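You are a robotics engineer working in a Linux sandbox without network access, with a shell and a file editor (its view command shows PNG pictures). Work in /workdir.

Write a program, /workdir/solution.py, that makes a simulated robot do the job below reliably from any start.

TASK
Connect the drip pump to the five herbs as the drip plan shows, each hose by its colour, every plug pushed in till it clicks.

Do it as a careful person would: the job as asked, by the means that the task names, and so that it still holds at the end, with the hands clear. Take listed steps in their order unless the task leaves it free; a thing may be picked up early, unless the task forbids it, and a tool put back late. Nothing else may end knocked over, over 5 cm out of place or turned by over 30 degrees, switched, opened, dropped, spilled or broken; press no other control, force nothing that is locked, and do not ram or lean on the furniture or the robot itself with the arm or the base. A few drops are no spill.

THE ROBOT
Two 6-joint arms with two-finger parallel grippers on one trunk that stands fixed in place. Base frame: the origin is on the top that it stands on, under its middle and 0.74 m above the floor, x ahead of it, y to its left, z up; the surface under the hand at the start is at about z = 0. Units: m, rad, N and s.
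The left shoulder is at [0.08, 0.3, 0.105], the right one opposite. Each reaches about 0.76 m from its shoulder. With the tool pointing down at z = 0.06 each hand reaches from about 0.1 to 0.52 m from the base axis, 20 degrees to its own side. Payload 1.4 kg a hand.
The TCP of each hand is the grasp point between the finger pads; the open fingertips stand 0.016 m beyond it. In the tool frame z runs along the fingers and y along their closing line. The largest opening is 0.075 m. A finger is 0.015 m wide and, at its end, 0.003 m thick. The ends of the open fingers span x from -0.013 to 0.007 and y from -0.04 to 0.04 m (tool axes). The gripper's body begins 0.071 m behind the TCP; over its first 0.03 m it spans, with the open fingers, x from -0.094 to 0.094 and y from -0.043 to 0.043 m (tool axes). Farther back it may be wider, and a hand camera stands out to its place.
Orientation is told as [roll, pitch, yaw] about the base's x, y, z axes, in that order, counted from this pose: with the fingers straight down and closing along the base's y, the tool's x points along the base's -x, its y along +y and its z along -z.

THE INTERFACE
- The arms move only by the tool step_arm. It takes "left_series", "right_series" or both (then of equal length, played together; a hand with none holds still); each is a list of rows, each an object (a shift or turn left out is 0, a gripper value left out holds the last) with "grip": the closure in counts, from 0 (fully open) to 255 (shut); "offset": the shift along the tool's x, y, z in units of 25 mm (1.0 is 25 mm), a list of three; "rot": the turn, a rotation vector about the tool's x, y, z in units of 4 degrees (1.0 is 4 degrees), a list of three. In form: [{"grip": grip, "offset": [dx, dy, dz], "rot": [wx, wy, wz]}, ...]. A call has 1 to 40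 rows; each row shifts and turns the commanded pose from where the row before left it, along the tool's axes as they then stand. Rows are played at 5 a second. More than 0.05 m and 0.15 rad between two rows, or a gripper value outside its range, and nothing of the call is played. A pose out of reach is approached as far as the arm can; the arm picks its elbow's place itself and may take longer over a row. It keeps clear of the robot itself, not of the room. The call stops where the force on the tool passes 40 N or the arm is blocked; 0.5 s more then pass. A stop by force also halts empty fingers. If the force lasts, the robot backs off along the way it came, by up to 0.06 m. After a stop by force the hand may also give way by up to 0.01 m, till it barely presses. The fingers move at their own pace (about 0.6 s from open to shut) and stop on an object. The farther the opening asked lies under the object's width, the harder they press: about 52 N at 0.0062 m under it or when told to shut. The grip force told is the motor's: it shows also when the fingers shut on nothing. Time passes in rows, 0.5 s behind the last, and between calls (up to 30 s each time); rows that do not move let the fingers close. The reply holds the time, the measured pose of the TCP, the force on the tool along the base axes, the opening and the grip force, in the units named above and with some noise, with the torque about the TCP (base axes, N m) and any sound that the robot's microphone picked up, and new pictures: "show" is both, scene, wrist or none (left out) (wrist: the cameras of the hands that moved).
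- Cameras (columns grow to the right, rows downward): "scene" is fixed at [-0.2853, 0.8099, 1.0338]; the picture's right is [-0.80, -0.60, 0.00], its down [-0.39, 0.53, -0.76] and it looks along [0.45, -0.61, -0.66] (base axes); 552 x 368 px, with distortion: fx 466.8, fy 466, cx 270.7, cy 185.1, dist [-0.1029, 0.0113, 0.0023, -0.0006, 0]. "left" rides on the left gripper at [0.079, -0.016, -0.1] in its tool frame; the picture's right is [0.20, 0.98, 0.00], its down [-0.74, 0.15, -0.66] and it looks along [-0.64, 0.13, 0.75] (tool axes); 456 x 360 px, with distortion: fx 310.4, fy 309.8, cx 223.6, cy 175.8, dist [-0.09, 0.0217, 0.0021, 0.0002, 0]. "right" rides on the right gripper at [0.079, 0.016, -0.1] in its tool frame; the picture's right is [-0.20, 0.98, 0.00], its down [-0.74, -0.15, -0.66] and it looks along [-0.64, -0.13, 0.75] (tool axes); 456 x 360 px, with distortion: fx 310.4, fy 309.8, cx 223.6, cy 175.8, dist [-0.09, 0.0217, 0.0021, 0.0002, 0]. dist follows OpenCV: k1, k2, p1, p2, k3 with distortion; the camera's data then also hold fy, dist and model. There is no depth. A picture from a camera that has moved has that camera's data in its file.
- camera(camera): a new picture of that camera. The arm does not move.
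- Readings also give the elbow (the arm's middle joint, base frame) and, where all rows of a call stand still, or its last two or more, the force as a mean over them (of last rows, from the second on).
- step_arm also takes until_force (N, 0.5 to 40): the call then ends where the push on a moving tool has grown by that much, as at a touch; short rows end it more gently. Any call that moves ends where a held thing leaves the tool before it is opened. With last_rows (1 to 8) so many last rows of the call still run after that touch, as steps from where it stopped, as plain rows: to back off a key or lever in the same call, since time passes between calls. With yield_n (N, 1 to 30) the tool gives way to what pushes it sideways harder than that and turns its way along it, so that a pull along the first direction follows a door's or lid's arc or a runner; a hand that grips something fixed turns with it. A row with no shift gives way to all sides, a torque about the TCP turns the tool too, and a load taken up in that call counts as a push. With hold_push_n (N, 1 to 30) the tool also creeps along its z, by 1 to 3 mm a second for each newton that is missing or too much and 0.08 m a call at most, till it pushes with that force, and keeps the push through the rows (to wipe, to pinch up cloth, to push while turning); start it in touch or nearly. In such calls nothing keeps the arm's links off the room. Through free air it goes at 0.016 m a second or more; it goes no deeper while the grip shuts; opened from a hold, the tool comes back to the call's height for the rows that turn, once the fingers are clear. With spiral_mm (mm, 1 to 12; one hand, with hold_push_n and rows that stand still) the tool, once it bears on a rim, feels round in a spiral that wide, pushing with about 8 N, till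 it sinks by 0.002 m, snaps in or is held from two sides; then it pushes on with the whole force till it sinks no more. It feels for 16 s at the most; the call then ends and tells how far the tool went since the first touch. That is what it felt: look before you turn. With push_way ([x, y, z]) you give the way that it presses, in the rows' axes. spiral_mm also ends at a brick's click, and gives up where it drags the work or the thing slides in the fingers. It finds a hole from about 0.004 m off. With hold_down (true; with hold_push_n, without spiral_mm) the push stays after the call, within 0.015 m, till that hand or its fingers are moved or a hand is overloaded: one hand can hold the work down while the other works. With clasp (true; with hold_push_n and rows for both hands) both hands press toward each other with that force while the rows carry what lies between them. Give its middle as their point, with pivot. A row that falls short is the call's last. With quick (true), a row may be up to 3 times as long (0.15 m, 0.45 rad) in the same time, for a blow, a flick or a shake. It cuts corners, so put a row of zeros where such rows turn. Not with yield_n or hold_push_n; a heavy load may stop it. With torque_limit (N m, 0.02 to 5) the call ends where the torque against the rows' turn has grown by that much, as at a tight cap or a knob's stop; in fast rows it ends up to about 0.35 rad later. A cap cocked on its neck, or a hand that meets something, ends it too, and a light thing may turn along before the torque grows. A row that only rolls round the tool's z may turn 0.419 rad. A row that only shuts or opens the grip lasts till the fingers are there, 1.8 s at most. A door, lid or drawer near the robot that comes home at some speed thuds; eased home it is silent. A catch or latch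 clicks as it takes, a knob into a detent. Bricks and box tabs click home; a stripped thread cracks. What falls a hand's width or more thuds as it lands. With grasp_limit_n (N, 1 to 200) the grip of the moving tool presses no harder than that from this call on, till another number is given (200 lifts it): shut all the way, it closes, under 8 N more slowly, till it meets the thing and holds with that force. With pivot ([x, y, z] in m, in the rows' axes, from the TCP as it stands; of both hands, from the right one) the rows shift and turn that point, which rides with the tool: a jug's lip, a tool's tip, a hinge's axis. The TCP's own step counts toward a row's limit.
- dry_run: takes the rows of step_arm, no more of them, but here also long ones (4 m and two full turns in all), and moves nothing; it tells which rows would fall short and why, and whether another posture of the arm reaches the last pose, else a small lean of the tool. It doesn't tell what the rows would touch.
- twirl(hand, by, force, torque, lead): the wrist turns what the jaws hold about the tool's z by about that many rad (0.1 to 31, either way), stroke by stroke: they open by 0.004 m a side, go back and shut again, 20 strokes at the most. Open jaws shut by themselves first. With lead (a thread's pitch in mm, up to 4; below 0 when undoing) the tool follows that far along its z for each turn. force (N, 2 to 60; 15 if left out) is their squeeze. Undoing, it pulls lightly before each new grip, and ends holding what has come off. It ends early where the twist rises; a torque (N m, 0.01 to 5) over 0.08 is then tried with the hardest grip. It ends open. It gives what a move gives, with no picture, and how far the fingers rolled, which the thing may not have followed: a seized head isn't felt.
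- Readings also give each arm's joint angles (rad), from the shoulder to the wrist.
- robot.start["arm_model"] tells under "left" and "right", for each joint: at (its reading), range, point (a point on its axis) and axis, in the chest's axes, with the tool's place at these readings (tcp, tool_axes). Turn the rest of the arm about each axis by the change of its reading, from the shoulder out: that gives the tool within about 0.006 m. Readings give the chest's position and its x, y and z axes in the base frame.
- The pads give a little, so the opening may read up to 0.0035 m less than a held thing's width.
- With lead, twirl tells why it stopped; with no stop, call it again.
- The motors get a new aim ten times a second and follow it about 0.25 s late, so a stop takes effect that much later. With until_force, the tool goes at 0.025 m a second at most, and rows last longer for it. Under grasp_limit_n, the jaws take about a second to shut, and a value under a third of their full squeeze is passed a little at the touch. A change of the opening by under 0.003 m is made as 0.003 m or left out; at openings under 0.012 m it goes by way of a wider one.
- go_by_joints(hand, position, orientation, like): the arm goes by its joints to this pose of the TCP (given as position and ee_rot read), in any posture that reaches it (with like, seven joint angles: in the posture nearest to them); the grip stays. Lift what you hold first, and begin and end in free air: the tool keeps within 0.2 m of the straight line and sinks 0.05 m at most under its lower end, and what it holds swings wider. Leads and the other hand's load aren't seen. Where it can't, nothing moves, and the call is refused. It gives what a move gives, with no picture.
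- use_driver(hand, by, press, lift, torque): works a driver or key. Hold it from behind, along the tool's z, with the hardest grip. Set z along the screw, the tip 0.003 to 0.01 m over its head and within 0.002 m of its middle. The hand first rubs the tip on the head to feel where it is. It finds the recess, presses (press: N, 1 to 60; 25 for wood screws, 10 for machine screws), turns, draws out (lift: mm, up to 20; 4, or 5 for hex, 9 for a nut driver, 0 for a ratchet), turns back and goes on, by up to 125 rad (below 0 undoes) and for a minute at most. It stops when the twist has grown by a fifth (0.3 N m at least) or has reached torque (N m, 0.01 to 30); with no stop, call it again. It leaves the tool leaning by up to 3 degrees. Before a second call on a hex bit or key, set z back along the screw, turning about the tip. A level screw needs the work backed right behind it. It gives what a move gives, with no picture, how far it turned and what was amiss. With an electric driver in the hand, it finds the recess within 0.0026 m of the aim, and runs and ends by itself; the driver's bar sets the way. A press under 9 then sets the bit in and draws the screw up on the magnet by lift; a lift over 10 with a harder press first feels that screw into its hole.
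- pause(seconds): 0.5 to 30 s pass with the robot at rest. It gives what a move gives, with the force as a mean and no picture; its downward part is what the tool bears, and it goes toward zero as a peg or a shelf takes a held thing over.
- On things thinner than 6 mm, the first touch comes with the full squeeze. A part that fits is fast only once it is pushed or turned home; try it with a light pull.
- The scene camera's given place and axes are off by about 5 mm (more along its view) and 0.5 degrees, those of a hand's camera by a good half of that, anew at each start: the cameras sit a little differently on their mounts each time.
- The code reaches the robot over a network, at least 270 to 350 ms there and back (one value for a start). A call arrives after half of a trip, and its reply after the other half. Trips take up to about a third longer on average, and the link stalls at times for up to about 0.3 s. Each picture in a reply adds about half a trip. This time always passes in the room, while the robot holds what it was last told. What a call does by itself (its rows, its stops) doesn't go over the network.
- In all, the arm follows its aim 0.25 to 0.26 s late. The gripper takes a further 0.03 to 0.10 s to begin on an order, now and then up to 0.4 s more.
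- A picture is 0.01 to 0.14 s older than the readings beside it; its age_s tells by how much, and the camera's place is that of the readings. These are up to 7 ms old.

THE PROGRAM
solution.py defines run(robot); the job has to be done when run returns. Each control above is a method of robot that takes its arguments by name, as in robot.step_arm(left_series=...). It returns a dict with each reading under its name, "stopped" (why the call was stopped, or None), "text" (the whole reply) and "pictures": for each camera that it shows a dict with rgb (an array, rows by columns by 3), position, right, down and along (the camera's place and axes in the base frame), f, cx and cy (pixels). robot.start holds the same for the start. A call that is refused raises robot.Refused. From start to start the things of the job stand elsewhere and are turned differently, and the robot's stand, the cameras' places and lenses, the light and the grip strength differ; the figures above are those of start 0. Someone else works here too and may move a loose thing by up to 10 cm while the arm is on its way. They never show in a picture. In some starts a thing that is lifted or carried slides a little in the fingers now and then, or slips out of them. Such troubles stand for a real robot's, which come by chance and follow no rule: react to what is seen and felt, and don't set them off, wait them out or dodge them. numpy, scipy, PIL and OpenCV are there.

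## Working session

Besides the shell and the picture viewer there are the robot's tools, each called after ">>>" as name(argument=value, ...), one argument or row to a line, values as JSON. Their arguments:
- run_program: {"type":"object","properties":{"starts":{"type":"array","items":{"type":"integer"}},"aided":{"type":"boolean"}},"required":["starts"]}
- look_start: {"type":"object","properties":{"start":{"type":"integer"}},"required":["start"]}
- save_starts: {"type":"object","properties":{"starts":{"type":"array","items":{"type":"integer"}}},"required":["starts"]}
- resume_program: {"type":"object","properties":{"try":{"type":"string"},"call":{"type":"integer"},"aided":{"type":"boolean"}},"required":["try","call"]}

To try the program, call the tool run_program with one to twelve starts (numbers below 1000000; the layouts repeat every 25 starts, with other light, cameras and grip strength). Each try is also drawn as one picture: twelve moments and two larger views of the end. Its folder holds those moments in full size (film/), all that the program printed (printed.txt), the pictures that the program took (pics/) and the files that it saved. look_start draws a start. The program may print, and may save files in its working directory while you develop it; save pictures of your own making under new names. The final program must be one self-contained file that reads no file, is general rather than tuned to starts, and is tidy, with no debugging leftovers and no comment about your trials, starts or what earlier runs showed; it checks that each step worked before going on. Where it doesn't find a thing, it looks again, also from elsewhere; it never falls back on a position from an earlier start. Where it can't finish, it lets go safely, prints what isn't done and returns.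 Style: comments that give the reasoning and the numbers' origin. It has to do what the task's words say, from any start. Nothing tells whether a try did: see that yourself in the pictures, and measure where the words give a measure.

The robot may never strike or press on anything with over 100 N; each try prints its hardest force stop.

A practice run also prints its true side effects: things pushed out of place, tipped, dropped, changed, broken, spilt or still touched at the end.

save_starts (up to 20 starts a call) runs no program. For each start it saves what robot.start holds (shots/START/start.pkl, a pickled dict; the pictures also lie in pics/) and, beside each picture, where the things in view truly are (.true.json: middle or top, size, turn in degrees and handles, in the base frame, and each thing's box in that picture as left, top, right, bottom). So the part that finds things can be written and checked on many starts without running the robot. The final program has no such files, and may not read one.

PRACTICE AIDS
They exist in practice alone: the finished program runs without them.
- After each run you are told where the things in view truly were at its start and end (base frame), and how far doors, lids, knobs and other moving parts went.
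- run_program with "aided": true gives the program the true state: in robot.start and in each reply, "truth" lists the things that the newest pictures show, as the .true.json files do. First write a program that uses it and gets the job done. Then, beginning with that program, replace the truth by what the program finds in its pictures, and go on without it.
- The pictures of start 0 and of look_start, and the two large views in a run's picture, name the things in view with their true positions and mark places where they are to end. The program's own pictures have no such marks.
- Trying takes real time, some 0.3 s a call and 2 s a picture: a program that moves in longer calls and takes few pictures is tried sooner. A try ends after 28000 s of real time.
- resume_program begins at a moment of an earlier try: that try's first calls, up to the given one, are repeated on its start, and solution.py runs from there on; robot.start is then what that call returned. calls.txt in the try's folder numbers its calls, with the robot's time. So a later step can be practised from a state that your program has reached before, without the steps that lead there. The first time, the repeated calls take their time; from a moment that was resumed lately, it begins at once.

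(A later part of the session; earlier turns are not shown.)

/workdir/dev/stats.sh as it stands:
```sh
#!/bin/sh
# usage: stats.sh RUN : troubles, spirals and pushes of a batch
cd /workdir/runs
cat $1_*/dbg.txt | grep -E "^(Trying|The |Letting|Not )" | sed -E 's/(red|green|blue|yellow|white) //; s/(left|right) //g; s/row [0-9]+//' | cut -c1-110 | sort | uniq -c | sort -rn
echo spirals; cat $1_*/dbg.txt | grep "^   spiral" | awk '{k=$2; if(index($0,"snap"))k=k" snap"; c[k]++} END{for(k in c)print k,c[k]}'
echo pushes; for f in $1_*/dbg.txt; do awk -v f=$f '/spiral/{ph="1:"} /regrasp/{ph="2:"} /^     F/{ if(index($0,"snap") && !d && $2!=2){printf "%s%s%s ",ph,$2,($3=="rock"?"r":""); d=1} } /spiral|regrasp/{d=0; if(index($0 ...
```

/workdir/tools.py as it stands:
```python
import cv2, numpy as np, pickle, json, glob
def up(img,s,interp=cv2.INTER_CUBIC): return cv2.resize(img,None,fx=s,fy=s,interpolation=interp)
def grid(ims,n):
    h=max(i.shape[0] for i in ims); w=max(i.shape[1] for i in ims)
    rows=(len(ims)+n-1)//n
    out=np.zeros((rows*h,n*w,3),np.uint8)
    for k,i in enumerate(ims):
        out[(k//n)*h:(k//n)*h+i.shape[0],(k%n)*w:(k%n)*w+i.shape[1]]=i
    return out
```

```bash
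cd /workdir; cat runs/028_start58/dbg.txt | cut -c1-220; dev/stats.sh 028
```

```text
fit [0.25 0.31] [ 0.43456841 -0.00508028  0.05      ] -0.005619634960755707
plugs ['blue [ 349. -335.    8.] yaw -88 pitch 0.0 q 0.00', 'white [ 244. -362.   12.] yaw -91 pitch 0.0 q 0.00', 'white [344.  78.  11.] yaw 54 pitch 0.0 q 0.00', 'yellow [303. 369.   9.] yaw 71 pitch 0.0 q 0.00', 'red 
plan [(np.int32(264), np.int32(54), np.int32(270), np.int32(39))] [(np.int32(210), np.int32(198), np.int32(131), np.int32(27)), (np.int32(461), np.int32(194), np.int32(130), np.int32(27))] ['blue', 'yellow', 'red', 'whit
open 2 red t 119
  found red [ 410. -232.    8.] yaw -90 pitch 0.0 q 0.00 match 0.92 0.68 0.59 moved 3
  tug right red [404. 115.   3.] yaw 88 pitch 0.0 q 0.00 seat [ 0.1  0.  17.1] tilt 15.0 skew 0.0 roll -12
      settle [-2.7 -2.6 -0.6] [-0.2  0.4 -0.1] [6. 7. 0.]
      settle [ 0.3  2.1 -4.4] [ 0.2 -0.1  0.5] [-2. -3.  2.]
   gap 0.0052 to red [255. 180.   8.] yaw 90 pitch 0.0 q 0.00
   no route 0.045 0.005
   no route 0.015 0.014
   no route 0.045 0.001
   no route 0.044 0.016
   no route 0.035 0.002
   no route 0.027 0.007
   no route 0.035 0.001
   no route 0.035 0.016
   no route 0.034 0.005
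   no route 0.007 0.013
   no route 0.035 0.001
   no route 0.035 0.016
   no route 0.054 0.002
   no route 0.014 0.015
   no route 0.049 0.001
   no route 0.044 0.016
   no route 0.074 0.003
   no route 0.025 0.014
   no route 0.06 0.001
   no route 0.044 0.016
   no route 0.071 0.003
   no route 0.005 0.014
   no route 0.046 0.001
   no route 0.043 0.016
   no route 0.085 0.007
   no route 0.077 0.015
   no route 0.06 0.001
   no route 0.044 0.016
   no route 0.086 0.001
   no route 0.084 0.004
   no route 0.06 0.001
   no route 0.044 0.016
   no route 0.07 0.007
   no route 0.066 0.014
   no route 0.06 0.001
   no route 0.044 0.016
   no route 0.011 -0.004
   no route -0.065 0.005
   no route 0.04 -0.004
   no route 0.044 0.011
Trying again: the right arm has no clear way aside.
   no route 0.045 0.005
   no route 0.015 0.014
   no route 0.045 0.001
   no route 0.044 0.016
   no route 0.035 0.002
   no route 0.027 0.007
   no route 0.035 0.001
   no route 0.035 0.016
   no route 0.034 0.005
   no route 0.007 0.013
   no route 0.035 0.001
   no route 0.035 0.016
   no route 0.054 0.002
   no route 0.014 0.015
   no route 0.049 0.001
   no route 0.044 0.016
   no route 0.074 0.003
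   no route 0.025 0.014
   no route 0.06 0.001
   no route 0.044 0.016
   no route 0.071 0.003
   no route 0.005 0.014
   no route 0.046 0.001
   no route 0.043 0.016
   no route 0.085 0.007
   no route 0.077 0.015
   no route 0.06 0.001
   no route 0.044 0.016
   no route 0.086 0.001
   no route 0.084 0.004
   no route 0.06 0.001
   no route 0.044 0.016
   no route 0.07 0.007
   no route 0.066 0.014
   no route 0.06 0.001
   no route 0.044 0.016
   no route 0.011 -0.004
   no route -0.065 0.005
   no route 0.04 -0.004
   no route 0.044 0.011
Trying again: the right arm has no clear way aside.
open 6 red t 180
   no route 0.011 -0.004
   no route -0.065 0.005
   no route 0.04 -0.004
   no route 0.044 0.011
Trying again: the right arm has no clear way aside.
   no route 0.011 -0.004
   no route -0.065 0.005
   no route 0.04 -0.004
   no route 0.044 0.011
Trying again: the right arm has no clear way aside.
   no route 0.011 -0.004
   no route -0.065 0.005
   no route 0.04 -0.004
   no route 0.044 0.011
Trying again: the right arm has no clear way aside.
socket 6 red t 180
   no route 0.011 -0.004
   no route -0.065 0.005
   no route 0.04 -0.004
   no route 0.044 0.011
Trying again: the right arm has no clear way aside.
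   no route 0.011 -0.004
   no route -0.065 0.005
   no route 0.04 -0.004
   no route 0.044 0.011
Trying again: the right arm has no clear way aside.
   no route 0.011 -0.004
   no route -0.065 0.005
   no route 0.04 -0.004
   no route 0.044 0.011
Trying again: the right arm has no clear way aside.
   no route 0.011 -0.004
   no route -0.065 0.005
   no route 0.04 -0.004
   no route 0.044 0.011
Trying again: the right arm has no clear way aside.
   no route 0.011 -0.004
   no route -0.065 0.005
   no route 0.04 -0.004
   no route 0.044 0.011
Trying again: the right arm has no clear way aside.
   no route 0.011 -0.004
   no route -0.065 0.005
   no route 0.04 -0.004
   no route 0.044 0.011
Trying again: the right arm has no clear way aside.
   no route 0.011 -0.004
   no route -0.065 0.005
   no route 0.04 -0.004
   no route 0.044 0.011
Trying again: the right arm has no clear way aside.
   no route 0.011 -0.004
   no route -0.065 0.005
   no route 0.04 -0.004
   no route 0.044 0.011
Trying again: the right arm has no clear way aside.
   no route 0.011 -0.004
   no route -0.065 0.005
   no route 0.04 -0.004
   no route 0.044 0.011
Trying again: the right arm has no clear way aside.
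   no route 0.011 -0.004
   no route -0.065 0.005
   no route 0.04 -0.004
   no route 0.044 0.011
Trying again: the right arm has no clear way aside.
socket 2 red t 180
   no route 0.045 0.005
   no route 0.015 0.014
   no route 0.045 0.001
   no route 0.044 0.016
   no route 0.035 0.002
   no route 0.027 0.007
   no route 0.035 0.001
   no route 0.035 0.016
   no route 0.034 0.005
   no route 0.007 0.013
   no route 0.035 0.001
   no route 0.035 0.016
   no route 0.054 0.002
   no route 0.014 0.015
   no route 0.049 0.001
   no route 0.044 0.016
   no route 0.074 0.003
   no route 0.025 0.014
   no route 0.06 0.001
   no route 0.044 0.016
   no route 0.071 0.003
   no route 0.005 0.014
   no route 0.046 0.001
   no route 0.043 0.016
   no route 0.085 0.007
   no route 0.077 0.015
   no route 0.06 0.001
   no route 0.044 0.016
   no route 0.086 0.001
   no route 0.084 0.004
   no route 0.06 0.001
   no route 0.044 0.016
   no route 0.07 0.007
   no route 0.066 0.014
   no route 0.06 0.001
   no route 0.044 0.016
   no route 0.011 -0.004
   no route -0.065 0.005
   no route 0.04 -0.004
   no route 0.044 0.011
Trying again: the right arm has no clear way aside.
   no route 0.045 0.005
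   no route 0.015 0.014
   no route 0.045 0.001
   no route 0.044 0.016
   no route 0.035 0.002
   no route 0.027 0.007
   no route 0.035 0.001
   no route 0.035 0.016
   no route 0.034 0.005
   no route 0.007 0.013
   no route 0.035 0.001
   no route 0.035 0.016
   no route 0.054 0.002
   no route 0.014 0.015
   no route 0.049 0.001
   no route 0.044 0.016
   no route 0.074 0.003
   no route 0.025 0.014
   no route 0.06 0.001
   no route 0.044 0.016
   no route 0.071 0.003
   no route 0.005 0.014
   no route 0.046 0.001
   no route 0.043 0.016
   no route 0.085 0.007
   no route 0.077 0.015
   no route 0.06 0.001
   no route 0.044 0.016
   no route 0.086 0.001
   no route 0.084 0.004
   no route 0.06 0.001
   no route 0.044 0.016
   no route 0.07 0.007
   no route 0.066 0.014
   no route 0.06 0.001
   no route 0.044 0.016
   no route 0.011 -0.004
   no route -0.065 0.005
   no route 0.04 -0.004
   no route 0.044 0.011
Trying again: the right arm has no clear way aside.
   no route 0.045 0.005
   no route 0.015 0.014
   no route 0.045 0.001
   no route 0.044 0.016
   no route 0.035 0.002
   no route 0.027 0.007
   no route 0.035 0.001
   no route 0.035 0.016
   no route 0.034 0.005
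   no route 0.007 0.013
   no route 0.035 0.001
   no route 0.035 0.016
   no route 0.054 0.002
   no route 0.014 0.015
   no route 0.049 0.001
   no route 0.044 0.016
   no route 0.074 0.003
   no route 0.025 0.014
   no route 0.06 0.001
   no route 0.044 0.016
   no route 0.071 0.003
   no route 0.005 0.014
   no route 0.046 0.001
   no route 0.043 0.016
   no route 0.085 0.007
   no route 0.077 0.015
   no route 0.06 0.001
   no route 0.044 0.016
   no route 0.086 0.001
   no route 0.084 0.004
   no route 0.06 0.001
   no route 0.044 0.016
   no route 0.07 0.007
   no route 0.066 0.014
   no route 0.06 0.001
   no route 0.044 0.016
   no route 0.011 -0.004
   no route -0.065 0.005
   no route 0.04 -0.004
   no route 0.044 0.011
Trying again: the right arm has no clear way aside.
   no route 0.045 0.005
   no route 0.015 0.014
   no route 0.045 0.001
   no route 0.044 0.016
   no route 0.035 0.002
   no route 0.027 0.007
   no route 0.035 0.001
   no route 0.035 0.016
   no route 0.034 0.005
   no route 0.007 0.013
   no route 0.035 0.001
   no route 0.035 0.016
   no route 0.054 0.002
   no route 0.014 0.015
   no route 0.049 0.001
   no route 0.044 0.016
   no route 0.074 0.003
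   no route 0.025 0.014
   no route 0.06 0.001
   no route 0.044 0.016
   no route 0.071 0.003
   no route 0.005 0.014
   no route 0.046 0.001
   no route 0.043 0.016
   no route 0.085 0.007
   no route 0.077 0.015
   no route 0.06 0.001
   no route 0.044 0.016
   no route 0.086 0.001
   no route 0.084 0.004
   no route 0.06 0.001
   no route 0.044 0.016
   no route 0.07 0.007
   no route 0.066 0.014
   no route 0.06 0.001
   no route 0.044 0.016
   no route 0.011 -0.004
   no route -0.065 0.005
   no route 0.04 -0.004
   no route 0.044 0.011
Trying again: the right arm has no clear way aside.
   no route 0.045 0.005
   no route 0.015 0.014
   no route 0.045 0.001
   no route 0.044 0.016
   no route 0.035 0.002
   no route 0.027 0.007
   no route 0.035 0.001
   no route 0.035 0.016
   no route 0.034 0.005
   no route 0.007 0.013
   no route 0.035 0.001
   no route 0.035 0.016
   no route 0.054 0.002
   no route 0.014 0.015
   no route 0.049 0.001
   no route 0.044 0.016
   no route 0.074 0.003
   no route 0.025 0.014
   no route 0.06 0.001
   no route 0.044 0.016
   no route 0.071 0.003
   no route 0.005 0.014
   no route 0.046 0.001
   no route 0.043 0.016
   no route 0.085 0.007
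   no route 0.077 0.015
   no route 0.06 0.001
   no route 0.044 0.016
   no route 0.086 0.001
   no route 0.084 0.004
   no route 0.06 0.001
   no route 0.044 0.016
   no route 0.07 0.007
   no route 0.066 0.014
   no route 0.06 0.001
   no route 0.044 0.016
   no route 0.011 -0.004
   no route -0.065 0.005
   no route 0.04 -0.004
   no route 0.044 0.011
Trying again: the right arm has no clear way aside.
   no route 0.045 0.005
   no route 0.015 0.014
   no route 0.045 0.001
   no route 0.044 0.016
   no route 0.035 0.002
   no route 0.027 0.007
   no route 0.035 0.001
   no route 0.035 0.016
   no route 0.034 0.005
   no route 0.007 0.013
   no route 0.035 0.001
   no route 0.035 0.016
   no route 0.054 0.002
   no route 0.014 0.015
   no route 0.049 0.001
   no route 0.044 0.016
   no route 0.074 0.003
   no route 0.025 0.014
   no route 0.06 0.001
   no route 0.044 0.016
   no route 0.071 0.003
   no route 0.005 0.014
   no route 0.046 0.001
   no route 0.043 0.016
   no route 0.085 0.007
   no route 0.077 0.015
   no route 0.06 0.001
   no route 0.044 0.016
   no route 0.086 0.001
   no route 0.084 0.004
   no route 0.06 0.001
   no route 0.044 0.016
   no route 0.07 0.007
   no route 0.066 0.014
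   no route 0.06 0.001
   no route 0.044 0.016
   no route 0.011 -0.004
   no route -0.065 0.005
   no route 0.04 -0.004
   no route 0.044 0.011
Trying again: the right arm has no clear way aside.
   no route 0.045 0.005
   no route 0.015 0.014
   no route 0.045 0.001
   no route 0.044 0.016
   no route 0.035 0.002
   no route 0.027 0.007
   no route 0.035 0.001
   no route 0.035 0.016
   no route 0.034 0.005
   no route 0.007 0.013
   no route 0.035 0.001
   no route 0.035 0.016
   no route 0.054 0.002
   no route 0.014 0.015
   no route 0.049 0.001
   no route 0.044 0.016
   no route 0.074 0.003
   no route 0.025 0.014
   no route 0.06 0.001
   no route 0.044 0.016
   no route 0.071 0.003
   no route 0.005 0.014
   no route 0.046 0.001
   no route 0.043 0.016
   no route 0.085 0.007
   no route 0.077 0.015
   no route 0.06 0.001
   no route 0.044 0.016
   no route 0.086 0.001
   no route 0.084 0.004
   no route 0.06 0.001
   no route 0.044 0.016
   no route 0.07 0.007
   no route 0.066 0.014
   no route 0.06 0.001
   no route 0.044 0.016
   no route 0.011 -0.004
   no route -0.065 0.005
   no route 0.04 -0.004
   no route 0.044 0.011
Trying again: the right arm has no clear way aside.
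   no route 0.045 0.005
   no route 0.015 0.014
   no route 0.045 0.001
   no route 0.044 0.016
   no route 0.035 0.002
   no route 0.027 0.007
   no route 0.035 0.001
   no route 0.035 0.016
   no route 0.034 0.005
   no route 0.007 0.013
   no route 0.035 0.001
   no route 0.035 0.016
   no route 0.054 0.002
   no route 0.014 0.015
   no route 0.049 0.001
   no route 0.044 0.016
   no route 0.074 0.003
   no route 0.025 0.014
   no route 0.06 0.001
   no route 0.044 0.016
   no route 0.071 0.003
   no route 0.005 0.014
   no route 0.046 0.001
   no route 0.043 0.016
   no route 0.085 0.007
   no route 0.077 0.015
   no route 0.06 0.001
   no route 0.044 0.016
   no route 0.086 0.001
   no route 0.084 0.004
   no route 0.06 0.001
   no route 0.044 0.016
   no route 0.07 0.007
   no route 0.066 0.014
   no route 0.06 0.001
   no route 0.044 0.016
   no route 0.011 -0.004
   no route -0.065 0.005
   no route 0.04 -0.004
   no route 0.044 0.011
Trying again: the right arm has no clear way aside.
   no route 0.045 0.005
   no route 0.015 0.014
   no route 0.045 0.001
   no route 0.044 0.016
   no route 0.035 0.002
   no route 0.027 0.007
   no route 0.035 0.001
   no route 0.035 0.016
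   no route 0.034 0.005
   no route 0.007 0.013
   no route 0.035 0.001
   no route 0.035 0.016
   no route 0.054 0.002
   no route 0.014 0.015
   no route 0.049 0.001
   no route 0.044 0.016
   no route 0.074 0.003
   no route 0.025 0.014
   no route 0.06 0.001
   no route 0.044 0.016
   no route 0.071 0.003
   no route 0.005 0.014
   no route 0.046 0.001
   no route 0.043 0.016
   no route 0.085 0.007
   no route 0.077 0.015
   no route 0.06 0.001
   no route 0.044 0.016
   no route 0.086 0.001
   no route 0.084 0.004
   no route 0.06 0.001
   no route 0.044 0.016
   no route 0.07 0.007
   no route 0.066 0.014
   no route 0.06 0.001
   no route 0.044 0.016
   no route 0.011 -0.004
   no route -0.065 0.005
   no route 0.04 -0.004
   no route 0.044 0.011
Trying again: the right arm has no clear way aside.
   no route 0.045 0.005
   no route 0.015 0.014
   no route 0.045 0.001
   no route 0.044 0.016
   no route 0.035 0.002
   no route 0.027 0.007
   no route 0.035 0.001
   no route 0.035 0.016
   no route 0.034 0.005
   no route 0.007 0.013
   no route 0.035 0.001
   no route 0.035 0.016
   no route 0.054 0.002
   no route 0.014 0.015
   no route 0.049 0.001
   no route 0.044 0.016
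   no route 0.074 0.003
   no route 0.025 0.014
   no route 0.06 0.001
   no route 0.044 0.016
   no route 0.071 0.003
   no route 0.005 0.014
   no route 0.046 0.001
   no route 0.043 0.016
   no route 0.085 0.007
   no route 0.077 0.015
   no route 0.06 0.001
   no route 0.044 0.016
   no route 0.086 0.001
   no route 0.084 0.004
   no route 0.06 0.001
   no route 0.044 0.016
   no route 0.07 0.007
   no route 0.066 0.014
   no route 0.06 0.001
   no route 0.044 0.016
   no route 0.011 -0.004
   no route -0.065 0.005
   no route 0.04 -0.004
   no route 0.044 0.011
Trying again: the right arm has no clear way aside.
< truncated lines 570-8037 >
   no route 0.066 0.014
   no route 0.06 0.001
   no route 0.044 0.016
   no route 0.011 -0.004
   no route -0.065 0.005
   no route 0.04 -0.004
   no route 0.044 0.011
Trying again: the right arm has no clear way aside.
   no route 0.045 0.002
   no route 0.023 0.017
   no route 0.045 0.001
   no route 0.044 0.016
   no route 0.08 0.002
   no route 0.038 0.014
   no route 0.06 0.001
   no route 0.044 0.016
   no route 0.068 0.002
   no route 0.009 0.015
   no route 0.043 0.001
   no route 0.04 0.016
   no route 0.054 0.002
   no route 0.014 0.015
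   no route 0.049 0.001
   no route 0.044 0.016
   no route 0.074 0.003
   no route 0.025 0.014
   no route 0.06 0.001
   no route 0.044 0.016
   no route 0.071 0.003
   no route 0.005 0.014
   no route 0.046 0.001
   no route 0.043 0.016
   no route 0.026 0.0
   no route -0.049 0.008
   no route 0.04 0.001
   no route 0.044 0.016
   no route 0.057 0.001
   no route -0.042 0.008
   no route 0.06 0.001
   no route 0.044 0.016
   no route 0.052 -0.0
   no route -0.07 0.005
   no route 0.04 0.001
   no route 0.044 0.016
   no route 0.085 0.007
   no route 0.077 0.015
   no route 0.06 0.001
   no route 0.044 0.016
   no route 0.086 0.001
   no route 0.084 0.004
   no route 0.06 0.001
   no route 0.044 0.016
   no route 0.07 0.007
   no route 0.066 0.014
   no route 0.06 0.001
   no route 0.044 0.016
   no route 0.011 -0.004
   no route -0.065 0.005
   no route 0.04 -0.004
   no route 0.044 0.011
Trying again: the right arm has no clear way aside.
   no route 0.045 0.002
   no route 0.023 0.017
   no route 0.045 0.001
   no route 0.044 0.016
   no route 0.08 0.002
   no route 0.038 0.014
   no route 0.06 0.001
   no route 0.044 0.016
   no route 0.068 0.002
   no route 0.009 0.015
   no route 0.043 0.001
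   no route 0.04 0.016
   no route 0.054 0.002
   no route 0.014 0.015
   no route 0.049 0.001
   no route 0.044 0.016
   no route 0.074 0.003
   no route 0.025 0.014
   no route 0.06 0.001
   no route 0.044 0.016
   no route 0.071 0.003
   no route 0.005 0.014
   no route 0.046 0.001
   no route 0.043 0.016
   no route 0.026 0.0
   no route -0.049 0.008
   no route 0.04 0.001
   no route 0.044 0.016
   no route 0.057 0.001
   no route -0.042 0.008
   no route 0.06 0.001
   no route 0.044 0.016
   no route 0.052 -0.0
   no route -0.07 0.005
   no route 0.04 0.001
   no route 0.044 0.016
   no route 0.085 0.007
   no route 0.077 0.015
   no route 0.06 0.001
   no route 0.044 0.016
   no route 0.086 0.001
   no route 0.084 0.004
   no route 0.06 0.001
   no route 0.044 0.016
   no route 0.07 0.007
   no route 0.066 0.014
   no route 0.06 0.001
   no route 0.044 0.016
   no route 0.011 -0.004
   no route -0.065 0.005
   no route 0.04 -0.004
   no route 0.044 0.011
Trying again: the right arm has no clear way aside.
   no route 0.045 0.002
   no route 0.023 0.017
   no route 0.045 0.001
   no route 0.044 0.016
   no route 0.08 0.002
   no route 0.038 0.014
   no route 0.06 0.001
   no route 0.044 0.016
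   no route 0.068 0.002
   no route 0.009 0.015
   no route 0.043 0.001
   no route 0.04 0.016
   no route 0.054 0.002
   no route 0.014 0.015
   no route 0.049 0.001
   no route 0.044 0.016
   no route 0.074 0.003
   no route 0.025 0.014
   no route 0.06 0.001
   no route 0.044 0.016
   no route 0.071 0.003
   no route 0.005 0.014
   no route 0.046 0.001
   no route 0.043 0.016
   no route 0.026 0.0
   no route -0.049 0.008
   no route 0.04 0.001
   no route 0.044 0.016
   no route 0.057 0.001
   no route -0.042 0.008
   no route 0.06 0.001
   no route 0.044 0.016
   no route 0.052 -0.0
   no route -0.07 0.005
   no route 0.04 0.001
   no route 0.044 0.016
   no route 0.085 0.007
   no route 0.077 0.015
   no route 0.06 0.001
   no route 0.044 0.016
   no route 0.086 0.001
   no route 0.084 0.004
   no route 0.06 0.001
   no route 0.044 0.016
   no route 0.07 0.007
   no route 0.066 0.014
   no route 0.06 0.001
   no route 0.044 0.016
   no route 0.011 -0.004
   no route -0.065 0.005
   no route 0.04 -0.004
   no route 0.044 0.011
Trying again: the right arm has no clear way aside.
socket 4 green t 180
   no route 0.011 -0.004
   no route -0.065 0.005
   no route 0.04 -0.004
   no route 0.044 0.011
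Trying again: the right arm has no clear way aside.
   no route 0.011 -0.004
   no route -0.065 0.005
   no route 0.04 -0.004
   no route 0.044 0.011
Trying again: the right arm has no clear way aside.
   no route 0.011 -0.004
   no route -0.065 0.005
   no route 0.04 -0.004
   no route 0.044 0.011
Trying again: the right arm has no clear way aside.
   no route 0.011 -0.004
   no route -0.065 0.005
   no route 0.04 -0.004
   no route 0.044 0.011
Trying again: the right arm has no clear way aside.
   no route 0.011 -0.004
   no route -0.065 0.005
   no route 0.04 -0.004
   no route 0.044 0.011
Trying again: the right arm has no clear way aside.
   no route 0.011 -0.004
   no route -0.065 0.005
   no route 0.04 -0.004
   no route 0.044 0.011
Trying again: the right arm has no clear way aside.
   no route 0.011 -0.004
   no route -0.065 0.005
   no route 0.04 -0.004
   no route 0.044 0.011
Trying again: the right arm has no clear way aside.
   no route 0.011 -0.004
   no route -0.065 0.005
   no route 0.04 -0.004
   no route 0.044 0.011
Trying again: the right arm has no clear way aside.
   no route 0.011 -0.004
   no route -0.065 0.005
   no route 0.04 -0.004
   no route 0.044 0.011
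Trying again: the right arm has no clear way aside.
   no route 0.011 -0.004
   no route -0.065 0.005
   no route 0.04 -0.004
   no route 0.044 0.011
Trying again: the right arm has no clear way aside.
socket 8 yellow t 180
   no route 0.064 0.002
   no route 0.064 0.017
   no route 0.047 0.001
   no route 0.044 0.016
   no route 0.02 0.0
   no route 0.049 0.01
   no route 0.059 0.001
   no route 0.044 0.016
   no route 0.054 0.002
   no route 0.064 0.016
   no route 0.041 0.001
   no route 0.04 0.016
   no route 0.011 -0.004
   no route -0.065 0.005
   no route 0.04 -0.004
   no route 0.044 0.011
Trying again: the right arm has no clear way aside.
   no route 0.064 0.002
   no route 0.064 0.017
   no route 0.047 0.001
   no route 0.044 0.016
   no route 0.02 0.0
   no route 0.049 0.01
   no route 0.059 0.001
   no route 0.044 0.016
   no route 0.054 0.002
   no route 0.064 0.016
   no route 0.041 0.001
   no route 0.04 0.016
   no route 0.011 -0.004
   no route -0.065 0.005
   no route 0.04 -0.004
   no route 0.044 0.011
Trying again: the right arm has no clear way aside.
   no route 0.064 0.002
   no route 0.064 0.017
   no route 0.047 0.001
   no route 0.044 0.016
   no route 0.02 0.0
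   no route 0.049 0.01
   no route 0.059 0.001
   no route 0.044 0.016
   no route 0.054 0.002
   no route 0.064 0.016
   no route 0.041 0.001
   no route 0.04 0.016
   no route 0.011 -0.004
   no route -0.065 0.005
   no route 0.04 -0.004
   no route 0.044 0.011
Trying again: the right arm has no clear way aside.
   no route 0.064 0.002
   no route 0.064 0.017
   no route 0.047 0.001
   no route 0.044 0.016
   no route 0.02 0.0
   no route 0.049 0.01
   no route 0.059 0.001
   no route 0.044 0.016
   no route 0.054 0.002
   no route 0.064 0.016
   no route 0.041 0.001
   no route 0.04 0.016
   no route 0.011 -0.004
   no route -0.065 0.005
   no route 0.04 -0.004
   no route 0.044 0.011
Trying again: the right arm has no clear way aside.
   no route 0.064 0.002
   no route 0.064 0.017
   no route 0.047 0.001
   no route 0.044 0.016
   no route 0.02 0.0
   no route 0.049 0.01
   no route 0.059 0.001
   no route 0.044 0.016
   no route 0.054 0.002
   no route 0.064 0.016
   no route 0.041 0.001
   no route 0.04 0.016
   no route 0.011 -0.004
   no route -0.065 0.005
   no route 0.04 -0.004
   no route 0.044 0.011
Trying again: the right arm has no clear way aside.
   no route 0.064 0.002
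   no route 0.064 0.017
   no route 0.047 0.001
   no route 0.044 0.016
   no route 0.02 0.0
   no route 0.049 0.01
   no route 0.059 0.001
   no route 0.044 0.016
   no route 0.054 0.002
   no route 0.064 0.016
   no route 0.041 0.001
   no route 0.04 0.016
   no route 0.011 -0.004
   no route -0.065 0.005
   no route 0.04 -0.004
   no route 0.044 0.011
Trying again: the right arm has no clear way aside.
   no route 0.064 0.002
   no route 0.064 0.017
   no route 0.047 0.001
   no route 0.044 0.016
   no route 0.02 0.0
   no route 0.049 0.01
   no route 0.059 0.001
   no route 0.044 0.016
   no route 0.054 0.002
   no route 0.064 0.016
   no route 0.041 0.001
   no route 0.04 0.016
   no route 0.011 -0.004
   no route -0.065 0.005
   no route 0.04 -0.004
   no route 0.044 0.011
Trying again: the right arm has no clear way aside.
   no route 0.064 0.002
   no route 0.064 0.017
   no route 0.047 0.001
   no route 0.044 0.016
   no route 0.02 0.0
   no route 0.049 0.01
   no route 0.059 0.001
   no route 0.044 0.016
   no route 0.054 0.002
   no route 0.064 0.016
   no route 0.041 0.001
   no route 0.04 0.016
   no route 0.011 -0.004
   no route -0.065 0.005
   no route 0.04 -0.004
   no route 0.044 0.011
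Trying again: the right arm has no clear way aside.
   no route 0.064 0.002
   no route 0.064 0.017
   no route 0.047 0.001
   no route 0.044 0.016
   no route 0.02 0.0
   no route 0.049 0.01
   no route 0.059 0.001
   no route 0.044 0.016
   no route 0.054 0.002
   no route 0.064 0.016
   no route 0.041 0.001
   no route 0.04 0.016
   no route 0.011 -0.004
   no route -0.065 0.005
   no route 0.04 -0.004
   no route 0.044 0.011
Trying again: the right arm has no clear way aside.
   no route 0.064 0.002
   no route 0.064 0.017
   no route 0.047 0.001
   no route 0.044 0.016
   no route 0.02 0.0
   no route 0.049 0.01
   no route 0.059 0.001
   no route 0.044 0.016
   no route 0.054 0.002
   no route 0.064 0.016
   no route 0.041 0.001
   no route 0.04 0.016
   no route 0.011 -0.004
   no route -0.065 0.005
   no route 0.04 -0.004
   no route 0.044 0.011
Trying again: the right arm has no clear way aside.
socket 1 yellow t 180
   no route 0.011 -0.004
   no route -0.065 0.005
   no route 0.04 -0.004
   no route 0.044 0.011
Trying again: the right arm has no clear way aside.
   no route 0.011 -0.004
   no route -0.065 0.005
   no route 0.04 -0.004
   no route 0.044 0.011
Trying again: the right arm has no clear way aside.
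   no route 0.011 -0.004
   no route -0.065 0.005
   no route 0.04 -0.004
   no route 0.044 0.011
Trying again: the right arm has no clear way aside.
   no route 0.011 -0.004
   no route -0.065 0.005
   no route 0.04 -0.004
   no route 0.044 0.011
Trying again: the right arm has no clear way aside.
   no route 0.011 -0.004
   no route -0.065 0.005
   no route 0.04 -0.004
   no route 0.044 0.011
Trying again: the right arm has no clear way aside.
   no route 0.011 -0.004
   no route -0.065 0.005
   no route 0.04 -0.004
   no route 0.044 0.011
Trying again: the right arm has no clear way aside.
   no route 0.011 -0.004
   no route -0.065 0.005
   no route 0.04 -0.004
   no route 0.044 0.011
Trying again: the right arm has no clear way aside.
   no route 0.011 -0.004
   no route -0.065 0.005
   no route 0.04 -0.004
   no route 0.044 0.011
Trying again: the right arm has no clear way aside.
   no route 0.011 -0.004
   no route -0.065 0.005
   no route 0.04 -0.004
   no route 0.044 0.011
Trying again: the right arm has no clear way aside.
   no route 0.011 -0.004
   no route -0.065 0.005
   no route 0.04 -0.004
   no route 0.044 0.011
Trying again: the right arm has no clear way aside.
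   no route 0.011 -0.004
   no route -0.065 0.005
   no route 0.04 -0.004
   no route 0.044 0.011
Lifting the hand instead: the right arm has no clear way aside.
Not done: the red hose has not clicked in at outlet 3.
Not done: the red hose has not clicked in at pot 2 from the left.
Not done: the green hose has not clicked in at outlet 5.
Not done: the green hose has not clicked in at pot 5 from the left.
Not done: the blue hose has not clicked in at outlet 1.
Not done: the blue hose has not clicked in at pot 1 from the left.
Not done: the yellow hose has not clicked in at outlet 2.
Not done: the yellow hose has not clicked in at pot 4 from the left.
Not done: the white hose has not clicked in at outlet 4.
Not done: the white hose has not clicked in at pot 3 from the left.
    305 Trying again: the arm has no clear way aside.
     11 Trying again: the plug sits badly in the fingers.
      7 Trying again: the fingers did not close on the plug alone.
      6 Trying again: the hose cannot be reached.
      3 Trying again: the plug is not where it was seen.
      2 Trying again: the plug does not click.
      2 Trying again: the arm has no clear way.
      2 The push ended early: the arm stopped in  (hand): the force on the tool passed its limit at 40 N (the readings
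      1 Trying again: the plug has dropped out of its socket.
      1 Trying again: the plug does not find its hole.
      1 Trying again: the arm stopped in  (hand): the held thing the tool; the commanded pose is now the measuone.
      1 Trying again: the arm stopped in  (hand): the force on the tool passed its limit at 53 N (the readings are fro
      1 Trying again: the arm stopped in  (hand): the force on the tool passed its limit at 45 N (the readings are fro
      1 Trying again: the arm stopped in  (hand): the arm was blocked; the commanded pose is now the measuone.
      1 The hand could not be lifted: the arm fell short of its goal.
      1 The arm's aim stays as it is: it found no way there; nothing moved
      1 Not done: the hose has not clicked in at pot 5 from the left.
      1 Not done: the hose has not clicked in at pot 4 from the left.
      1 Not done: the hose has not clicked in at pot 3 from the left.
      1 Not done: the hose has not clicked in at pot 2 from the left.
      1 Not done: the hose has not clicked in at pot 1 from the left.
      1 Not done: the hose has not clicked in at outlet 5.
      1 Not done: the hose has not clicked in at outlet 4.
      1 Not done: the hose has not clicked in at outlet 3.
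      1 Not done: the hose has not clicked in at outlet 2.
      1 Not done: the hose has not clicked in at outlet 1.
spirals
sank 69
None 36
stopped 2
sank snap 24
pushes
S 1:21 S 1:21 1:21r 2:17r 1:16r 1:21 S 1:21r  028_start50/dbg.txt
S 1:21 S S S S 2:22r 1:16r 1:21r 2:30r  028_start52/dbg.txt
S 1:21 1:21r 1:21 S 2:17 1:16 1:21 2:22r S  028_start54/dbg.txt
1:21r 1:16r S S 2:30r 1:16r 2:17r 1:16r 1:21 1:21r  028_start56/dbg.txt
2:30r 1:16r 1:21 1:21r 1:21r 1:16r 1:16r 1:21r 2:17r  028_start57/dbg.txt
 028_start58/dbg.txt
2:22r 1:21r S 1:21 2:26 2:17r S 1:21 1:21 1:16r  028_start61/dbg.txt
S 1:21r 2:17r 1:21r 1:21r 1:21 2:22 1:21r 1:21r 1:21r  028_start64/dbg.txt
2:17r 1:21 S 1:16r 2:26r 1:16r 1:16r 1:16 2:22r 1:16r  028_start65/dbg.txt
1:21r 1:21r S 1:21r S S 2:17r 2:26r 1:21r 1:21r  028_start69/dbg.txt
2:26r 2:22r 1:21r 1:21r 1:21r S 1:21r S 1:21r  028_start71/dbg.txt
2:26r 1:21r 2:22r 1:21 2:26r 1:21 S 2:17r S 1:16r  028_start73/dbg.txt
```

```bash
cd /workdir && grep -vE "^(     F|      settle|    ring|   (expect|ring|now|seen|near|miss|fit|pressed|out lag|no route|tight|not adm|in hand|slid))" runs/028_start71/dbg.txt | cut -c1-150
```

```text
fit [0.25 0.32] [ 0.43196307 -0.09363443  0.05      ] 0.009531497493425372
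plugs ['white [332. 247.   8.] yaw 100 pitch 0.0 q 0.00', 'yellow [ 191. -395.    9.] yaw -89 pitch 0.0 q 0.00', 'blue [ 276. -326.    9.] yaw -88 pit
plan [(np.int32(280), np.int32(60), np.int32(264), np.int32(38))] [(np.int32(220), np.int32(197), np.int32(127), np.int32(27)), (np.int32(467), np.int
open 6 red t 119
  found red [417.  52.   8.] yaw 70 pitch 0.0 q 0.00 match 0.90 0.62 0.56 moved 3
  tug left red [ 348. -116.    3.] yaw -112 pitch 0.0 q 0.00 seat [-0.2  0.  15.9] tilt 15.0 skew 0.0 roll 0
Trying again: the left arm has no clear way.
  found red [419.  49.   8.] yaw 70 pitch 0.0 q 0.00 match 0.90 0.61 0.58 moved 3
  tug left red [ 351. -114.    3.] yaw -112 pitch -0.0 q 0.00 seat [-0.2  0.  15.9] tilt 15.0 skew 0.0 roll 0
   gap 0.0053 to red [ 195. -165.    8.] yaw -105 pitch 0.0 q 0.00
  found red [276. -12.   8.] yaw 59 pitch 0.0 q 0.00 match 0.91 0.72 0.59 moved 55
open 4 green t 169
  found green [407. 104.   8.] yaw 89 pitch 0.0 q 0.00 match 0.91 0.62 0.63 moved 1
Trying again: the green hose cannot be reached.
  found green [407. 106.   8.] yaw 89 pitch 0.0 q 0.00 match 0.90 0.67 0.55 moved 2
Trying again: the green hose cannot be reached.
  found green [407. 106.   8.] yaw 89 pitch 0.0 q 0.00 match 0.91 0.67 0.59 moved 0
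Trying again: the green hose cannot be reached.
open 9 green t 266
  found green [ 409. -357.    8.] yaw -90 pitch 0.0 q 0.00 match 0.89 0.64 0.50 moved 3
Trying again: the green hose cannot be reached.
  found green [ 410. -356.    8.] yaw -90 pitch 0.0 q 0.00 match 0.89 0.64 0.53 moved 1
  tug left green [ 404. -148.    3.] yaw -82 pitch -0.0 q 0.00 seat [ 0.1  0.  17.1] tilt 15.0 skew 0.0 roll 12
Trying again: the green hose cannot be reached.
  found green [ 409. -357.    8.] yaw -90 pitch 0.0 q 0.00 match 0.89 0.61 0.53 moved 1
  tug left green [ 404. -148.    3.] yaw -81 pitch -0.0 q 0.00 seat [ 0.1  0.  17.1] tilt 15.0 skew 0.0 roll 12
Trying again: the green hose cannot be reached.
socket 9 green t 364
  found green [ 409. -357.    8.] yaw -89 pitch 0.0 q 0.00 match 0.90 0.65 0.57 moved 0
  take right seat [ 0.2  0.  17.2] tilt 22.0 skew 0.0 roll 22 onward green [ 345. -360.    8.] yaw -60 pitch 0.0 q 0.00 t 375
   spiral sank tip [3.5 0.2 1.7] twist [-0.1  2.3 -0.1] F [-3. -0.  1.]  [ 6.7 -0.1  1.7]
   regrasp miss [1.4 0.7 1.3]
socket 4 green t 467
  found green [370.  -0.   8.] yaw 65 pitch 0.0 q 0.00 match 0.88 0.66 0.48 moved 52
  take right seat [-1.3  0.  16. ] tilt 41.0 skew 0.0 roll 0 onward None t 472
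   spiral None tip [ 5.  -0.6 -1.7] twist [-0.4 11.5  1.7] F [3. 2. 1.]  [3.6 0.  5.2]
   spiral None tip [ 7.7 -2.5 -3.9] twist [1.1 7.  3.2] F [-4. -0. -2.]  [ 4.4 -1.5  1.7]
   regrasp miss [-0.1 -0.  -0.4]
socket 7 white t 585
  found white [333. 249.   8.] yaw 98 pitch 0.0 q 0.00 match 0.88 0.65 0.49 moved 1
  take left seat [-0.3  0.  13.9] tilt 7.3 skew 0.0 roll -12 onward white [300. 240.   8.] yaw 45 pitch 0.0 q 0.00 t 597
   spiral sank tip [ 5.6  0.9 -3.6] twist [ 4.2  7.8 -1.4] F [ 0. -0. -0.]  [ 8.2 -2.7  1.3]
socket 3 white t 674
  found white [ 406. -202.    8.] yaw -52 pitch 0.0 q 0.00 match 0.74 0.48 0.56 moved 37
  tug right white [ 370. -146.    3.] yaw 125 pitch 0.0 q 0.00 seat [ 0.1  0.  17.1] tilt 15.0 skew 0.0 roll -12
  tug right white [ 322. -103.    3.] yaw 129 pitch -0.0 q 0.00 seat [-0.2  0.  15.9] tilt 15.0 skew 0.0 roll 0
   gap 0.0053 to white [210. -30.   8.] yaw 120 pitch 0.0 q 0.00
  found white [ 258. -203.    8.] yaw -59 pitch 0.0 q 0.00 match 0.87 0.61 0.53 moved 100
  take right seat [-1.3  0.  16. ] tilt 41.0 skew 0.0 roll 0 onward None t 716
   spiral sank tip [ 3.5 -1.5 -1.6] twist [-1.2  3.1  1.1] F [-2.  0.  1.]  [5.5 0.5 0.1]
   regrasp miss [-2. -0. -1.]
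  check 3 white [ 417. -135.   50.] yaw 1 pitch -0.5 q 0.74 out 1.5 share 0.82 ERR [ 3.  6. -0.] pitch 0.5
   regrasp miss [-2.1  1.2  0.5]
The push ended early: the left arm stopped in row 2 (left hand): the force on the tool passed its limit at 40 N (the readings are from after the stop)
Trying again: the white plug does not click.
  check 3 white [ 418. -135.   50.] yaw 1 pitch -0.4 q 0.77 out -0.0 share 0.79 ERR [ 4.  5. -1.] pitch 1.6
socket 6 red t 847
  found red [196. -11.   8.] yaw 81 pitch 0.0 q 0.00 match 0.79 0.72 0.51 moved 80
  take left seat [-1.3  0.  13.4] tilt 22.0 skew -0.0 roll 0 rev hand over red [195. 330.   8.] yaw 105 pitch 0.0 q 0.00 t 863
The left arm's aim stays as it is: it found no way there; nothing moved
  not found; hose ends at [225. 176.   3.] 29
  check 6 red [413. 186.  50.] yaw 0 pitch 0.0 q 0.19 out 2.4 share 0.00 ERR [ 216. -140.   42.] pitch 0.0
  tug right red [212. 228.   3.] yaw 98 pitch -0.0 q 0.00 seat [ 0.1  0.  17.1] tilt 15.0 skew 0.0 roll -12
   gap 0.005 to red [180. 195.   8.] yaw 90 pitch 0.0 q 0.00
  found red [182. 300.   8.] yaw 95 pitch 0.0 q 0.00 match 0.86 0.15 0.39 moved 137
  take left seat [-0.4  0.  15.8] tilt 22.0 skew 0.0 roll 12 onward red [225. 405.   8.] yaw 90 pitch 0.0 q 0.00 t 986
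   spiral sank tip [ 3.9  0.6 -0.4] twist [ 1.2  8.4 -1.3] F [-1. -0. -1.]  [5.1 0.5 2.8]
socket 2 red t 1058
  found red [ 201. -153.    8.] yaw -88 pitch 0.0 q 0.00 match 0.83 0.38 0.39 moved 144
  take left seat [-1.3  0.  16. ] tilt 41.0 skew 0.0 roll 0 onward None t 1061
   spiral sank tip [ 6.8  0.5 -2.2] twist [ 1.6  4.  -2.1] F [-0. -0.  0.]  [ 7.4  0.6 -0.9]
socket 5 blue t 1114
  found blue [277. 250.   8.] yaw 92 pitch 0.0 q 0.00 match 0.88 0.53 0.47 moved 112
  take left seat [-0.3  0.  13.9] tilt 7.3 skew 0.0 roll 0 onward blue [300. 255.   8.] yaw 45 pitch 0.0 q 0.00 t 1118
Trying again: the blue plug sits badly in the fingers.
  found blue [347. 323.   8.] yaw 37 pitch 0.0 q 0.00 match 0.88 0.50 0.48 moved 38
  located blue [347. 323.   7.] yaw 37 pitch -2.0 q 0.00 [0.88 0.88 0.89] ERR [-4.  7. -1.] pitch -2.0
  take left seat [-0.4  0.  15.8] tilt 22.0 skew 0.0 roll 0 onward blue [345. 345.   8.] yaw 30 pitch 0.0 q 0.00 t 1184
   spiral None tip [ 0.1  0.1 -7.6] twist [-1.1 14.  -0.5] F [-5. -1. -2.]  [ 2.1 -0.9  4.2]
   spiral sank tip [11.8  1.2 -0.8] twist [ 0.5  4.4 -0.3] F [-0.  0.  0.] heard: snap [ 5.5 -0.2 -0.4]
socket 0 blue t 1267
  found blue [219. -62.   8.] yaw -87 pitch 0.0 q 0.00 match 0.90 0.52 0.53 moved 79
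  take left seat [-1.3  0.  16. ] tilt 41.0 skew 0.0 roll 0 onward None t 1273
   spiral sank tip [ 4.6 -0.6 -0.1] twist [ 0.2  3.1 -0.5] F [ 0. -0.  2.]  [ 6.9 -1.1 -1.2]
socket 8 yellow t 1322
  found yellow [ 300. -370.    8.] yaw -85 pitch 0.0 q 0.00 match 0.88 0.71 0.39 moved 112
  take right seat [-1.3  0.  16. ] tilt 41.0 skew 0.0 roll 0 onward None t 1331
   spiral sank tip [9.9 0.4 0.3] twist [0.9 3.3 0.4] F [-1.  0.  0.] heard: snap [ 5.5 -0.3  1.3]
socket 1 yellow t 1370
  found yellow [247.  80.   8.] yaw 87 pitch 0.0 q 0.00 match 0.92 0.71 0.77 moved 55
  take right seat [-1.3  0.  16. ] tilt 41.0 skew 0.0 roll 0 onward None t 1374
   spiral sank tip [5.4 0.3 0.4] twist [-2.7  5.7  2.8] F [ 0.  0. -1.]  [ 4.7 -0.7  1.7]
  check 9 green [ 422. -373.   50.] yaw -0 pitch -1.2 q 0.59 out -1.1 share 0.92 ERR [ 5.  7. -0.] pitch -2.2
  check 8 yellow [ 421. -274.   50.] yaw 1 pitch -0.0 q 0.68 out -1.7 share 0.94 ERR [4. 6. 0.] pitch -0.0
  check 4 green [ 419. -173.   50.] yaw -1 pitch 0.1 q 0.53 out -0.4 share 0.95 ERR [2. 6. 0.] pitch -0.9
  check 3 white [ 417. -136.   50.] yaw 1 pitch -0.8 q 0.73 out 1.8 share 0.77 ERR [ 4.  5. -0.] pitch 0.2
  check 2 red [419. -94.  50.] yaw 0 pitch -1.0 q 0.61 out -0.6 share 0.94 ERR [ 2.  6. -0.] pitch -2.0
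  check 1 yellow [419. -54.  50.] yaw 0 pitch -0.0 q 0.69 out -1.4 share 0.96 ERR [2. 6. 0.] pitch -0.0
  check 0 blue [419. -14.  50.] yaw 1 pitch 0.1 q 0.64 out -2.1 share 0.93 ERR [2. 6. 0.] pitch 1.1
  check 7 white [417.  85.  50.] yaw 1 pitch -0.5 q 0.72 out -0.4 share 0.89 ERR [-0.  5.  0.] pitch -1.5
  check 6 red [415. 186.  50.] yaw 1 pitch -1.0 q 0.62 out 0.5 share 0.95 ERR [-1.  6. -0.] pitch -2.0
  check 5 blue [415. 286.  50.] yaw 1 pitch -0.5 q 0.64 out -0.5 share 0.93 ERR [-2.  6.  0.] pitch -1.5
All five hoses are connected as the plan shows.
```

```bash
cd /workdir && awk '/^socket 3 white/,/^socket 6 red/' runs/028_start71/dbg.txt | tail -48 | cut -c1-150; cat tmp/track.py; cat dev/replay.py
```

```text
  take right seat [-1.3  0.  16. ] tilt 41.0 skew 0.0 roll 0 onward None t 716
   seen ['white [ 260. -203.    8.] yaw -57 pitch 0.0 q 0.00']
   fit  white [ 260. -202.    9.] yaw -58 pitch 0.0 q 0.72 ERR [7. 4. 1.] pitch 2.0
   near white [ 259. -203.   10.] yaw -57 pitch -0.8 q 0.70
   miss [-0.5  0.6  0.3]
   expect  seat [-0.6  0.  15. ] tilt 42.3 skew 0.0 roll 0 gap 0.015
      settle [2.4 5.1 1.1] [ 1.3 -0.7  0.6] [-5. -3.  1.]
   in hand seat [ 3.   0.2 12.4] tilt 42.2 skew 0.2 roll 0 q 0.60 turned 0.8 q 0.60 ERR [-1.  8. -0.] pitch -4.2
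   ring [ 0.1  1.7 -0.3] q 0.47
   spiral sank tip [ 3.5 -1.5 -1.6] twist [-1.2  3.1  1.1] F [-2.  0.  1.]  [5.5 0.5 0.1]
     F 4  tip [ 3.1 -1.3 -1.4] twist [-0.1  0.3  0.5] F [-1.  1.  1.]  [ 0.  -0.1 -0.2]
     F 10  tip [ 2.8 -0.5 -1.4] twist [0.2 0.2 0.1] F [-6. -2. -4.]  [-0.1 -0.2 -0.3]
     F 16  tip [ 2.5 -0.1 -1.7] twist [ 0.4  0.1 -0.1] F [-12.  -3.  -4.]  [-0.2 -0.2 -0.2]
     F 16 rock tip [ 4.  -0.4 -1.1] twist [ 0.9 -0.7 -1.1] F [-19.  -3.  -5.]  [-0.6  0.   0.3]
     F 21  tip [ 4.1 -0.1 -1.2] twist [ 0.7  0.  -0.4] F [-25.  -3.  -5.]  [-0.9  0.   0.4]
     F 21 rock tip [ 4.9 -0.1 -0.7] twist [ 0.   0.  -0.6] F [-23.  -4.  -7.]  [-0.9  0.   0.7]
     F 2  tip [ 5.5 -1.8 -0.3] twist [-0.7 -0.3  0.2] F [3. 4. 0.]  [-0.6  0.1  0.6]
      settle [-2.6 -1.6 -5.4] [-0.8  1.   0.2] [ 3.  2. -0.]
   regrasp miss [-2. -0. -1.]
   expect  seat [-0.8  0.  15.6] tilt 55.3 skew 0.0 roll 0 gap 0.0147
     F 5  tip [ 7.4 -1.7 -0.3] twist [ 0.4  0.3 -0.2] F [-4.  3. -0.]  [-0.2 -0.1  0.1]
     F 11  tip [ 7.2 -0.9 -0.4] twist [ 0.6  0.4 -0.1] F [-12.  -4.  -1.]  [-0.4 -0.3  0.1]
     F 17  tip [ 7.1 -0.6 -0.8] twist [ 0.6  0.5 -0.1] F [-18.  -3.  -0.]  [-0.7 -0.5  0.2]
     F 17 rock tip [ 7.8 -1.1 -0.1] twist [ 0.1 -0.8  0.1] F [-15.  -0.  -5.]  [-0.7 -0.2  0.2]
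     F 22  tip [ 7.8 -0.8  0.3] twist [0.2 0.1 0.3] F [-15.  -1. -10.]  [-0.8 -0.2  0. ]
     F 22 rock tip [ 8.2 -0.9 -0.1] twist [0.1 0.5 0.1] F [-21.  -2.  -6.]  [-0.8 -0.4 -0. ]
     F 26  tip [ 7.8 -0.6 -0.2] twist [0.2 0.6 0.2] F [-17.   1.  -4.]  [-0.9 -0.7 -0.1]
     F 26 rock tip [ 8.4 -0.6 -0.5] twist [-0.4 -0.7 -0.5] F [-25.  -1.  -6.]  [-0.7 -0.4  0.1]
     F 30  tip [ 8.3 -0.9 -0.9] twist [-0.3 -0.  -0.4] F [-30.   1.  -2.]  [-0.6 -0.4  0.3]
     F 30 rock tip [ 9.  -0.9 -1.2] twist [-0.3 -0.2 -0.1] F [-36.  -3.  -1.]  [-0.5 -0.3  0.3]
     F 2  tip [ 9.3 -1.2 -0.7] twist [-0.5 -0.3  0.4] F [-2. -1.  5.]  [-0.3 -0.2  0.2]
  check 3 white [ 417. -135.   50.] yaw 1 pitch -0.5 q 0.74 out 1.5 share 0.82 ERR [ 3.  6. -0.] pitch 0.5
    ring q 0.33
      settle [ 0.1 -0.9  3.7] [-0.2  0.5  0.1] [ 3. -7.  1.]
   regrasp miss [-2.1  1.2  0.5]
   expect  seat [-1.1  0.  14.8] tilt 55.3 skew 0.0 roll 0 gap 0.015
     F 5  tip [ 9.   1.7 -1.9] twist [-0.2  0.5  0.3] F [-11.   7.   2.]  [ 0.1 -0.2 -0.1]
     F 11  tip [10.7  3.7 -2.4] twist [-0.6  0.1 -0.1] F [-17.  -8.   7.]  [ 0.3 -0.2 -0.1]
     F 17  tip [11.6  4.6 -3.3] twist [-0.3  0.6 -0.5] F [-23.  -7.   8.]  [ 0.5 -0.5  0.1]
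     F 17 rock tip [12.2  5.3 -3.6] twist [ 0.4 -0.  -0.8] F [-27.   4.   6.]  [ 0.3 -0.4  0.4]
     F 22  tip [13.2  6.4 -4. ] twist [ 0.2  0.5 -0.5] F [-30.  -2.   6.]  [ 0.2 -0.7  0.6]
     F 22 rock tip [13.4  6.6 -4.3] twist [-0.1  0.5 -0.7] F [-33.   7.   5.]  [ 0.3 -0.8  0.9]
     F 26  tip [13.7  6.9 -4.9] twist [-0.1  0.8 -0.6] F [-35.   4.   7.]  [ 0.3 -1.2  1.1]
The push ended early: the left arm stopped in row 2 (left hand): the force on the tool passed its limit at 40 N (the readings are from after the stop)
Trying again: the white plug does not click.
  check 3 white [ 418. -135.   50.] yaw 1 pitch -0.4 q 0.77 out -0.0 share 0.79 ERR [ 4.  5. -1.] pitch 1.6
    ring q 0.37
socket 6 red t 847
exec(open('/workdir/dev/replay.py').read())
import sys
run,col=sys.argv[1:3]; t0,t1=map(float,sys.argv[3:5])
start,log=load(run)
last=None
for i,r in enumerate(log):
    if t0<=r['time']<=t1:
        T=[(tuple(np.round(np.array(t['centre'])*1000).astype(int).tolist()),t.get('tilt')) for t in r.get('truth',[]) if t['name']==col+' plug']
        if T and (last is None or len(T)!=len(last) or max(np.abs(np.subtract(a[0],b[0])).max() for a,b in zip(T,last))>6):
            print(i,'%.0f'%r['time'],r['tag'],T,(r['stopped'] or '')[:60]); last=T
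import os
os.environ['OMP_NUM_THREADS']='1'
import glob, pickle, numpy as np, cv2
exec(''.join(open(f).read() for f in sorted(glob.glob('/workdir/src/[1-9]*.py'))))
print=builtins.print
from tools import up, grid
def load(run):
    start, log = pickle.load(open(f'/workdir/runs/{run}/log.pkl','rb'))
    return start, log
def view_of(start, r, name, cal=None, tab=None):
    arm = Arm(start, name); k = 0 if name=='left' else 1
    arm.note(r); arm.calibration = r['cals'][k] if cal is None else cal[k]
    arm.table_colour = r['tabs'][k] if tab is None else tab[k]
    return View(r['pictures'][name], arm)
def save(name, img): cv2.imwrite('/workdir/tmp/'+name+'.png', np.ascontiguousarray(img[...,::-1]))
def draw_plug(v, im, p, s, origin, col=(255,0,255), held=False):
    si=p.place-v.place; sw=np.cross(si,p.axis)
    along, radius, angle, barrel, _ = plug_outline(np.linalg.norm(sw)/max(si@p.axis,1e-3),held); sw/=np.linalg.norm(sw)
    radius=radius*np.where(barrel,0.96,1)
    out=np.outer(np.cos(angle),np.cross(sw,p.axis))+np.outer(np.sin(angle),sw)
    for u in v.project(np.vstack([p.place+np.outer(along,p.axis)+out*radius[:,None],p.place+PIN_END*p.axis])):
        cv2.circle(im,tuple(np.round((u-origin+0.5)*s-0.5).astype(int)),1,col,-1)
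def draw_ring(v, im, c, P, s, origin, col=(0,255,255)):
    a=np.radians(np.arange(0,360,20))
    for r in (0.0085,0.0035):
        for u in v.project(c+r*(np.outer(np.cos(a),P.left)+np.outer(np.sin(a),UP))):
            cv2.circle(im,tuple(np.round((u-origin+0.5)*s-0.5).astype(int)),1,col,-1)
def crop_at(v, pt, w=55, h=50, s=3.5):
    c=np.clip(v.project(pt)[0].astype(int),[w,h],[v.width-w,v.height-h])
    im=v.rgb[c[1]-h:c[1]+h,c[0]-w:c[0]+w]
    return up(np.clip(255*(im/v.arm.table_colour*0.55)**0.8,0,255).astype(np.uint8),s), c-[w,h]
def label(im,t):
    im=np.ascontiguousarray(im[::-1,::-1]); cv2.putText(im,t,(5,15),0,0.5,(255,255,0),1); return im
np.set_printoptions(suppress=True,linewidth=200)
```

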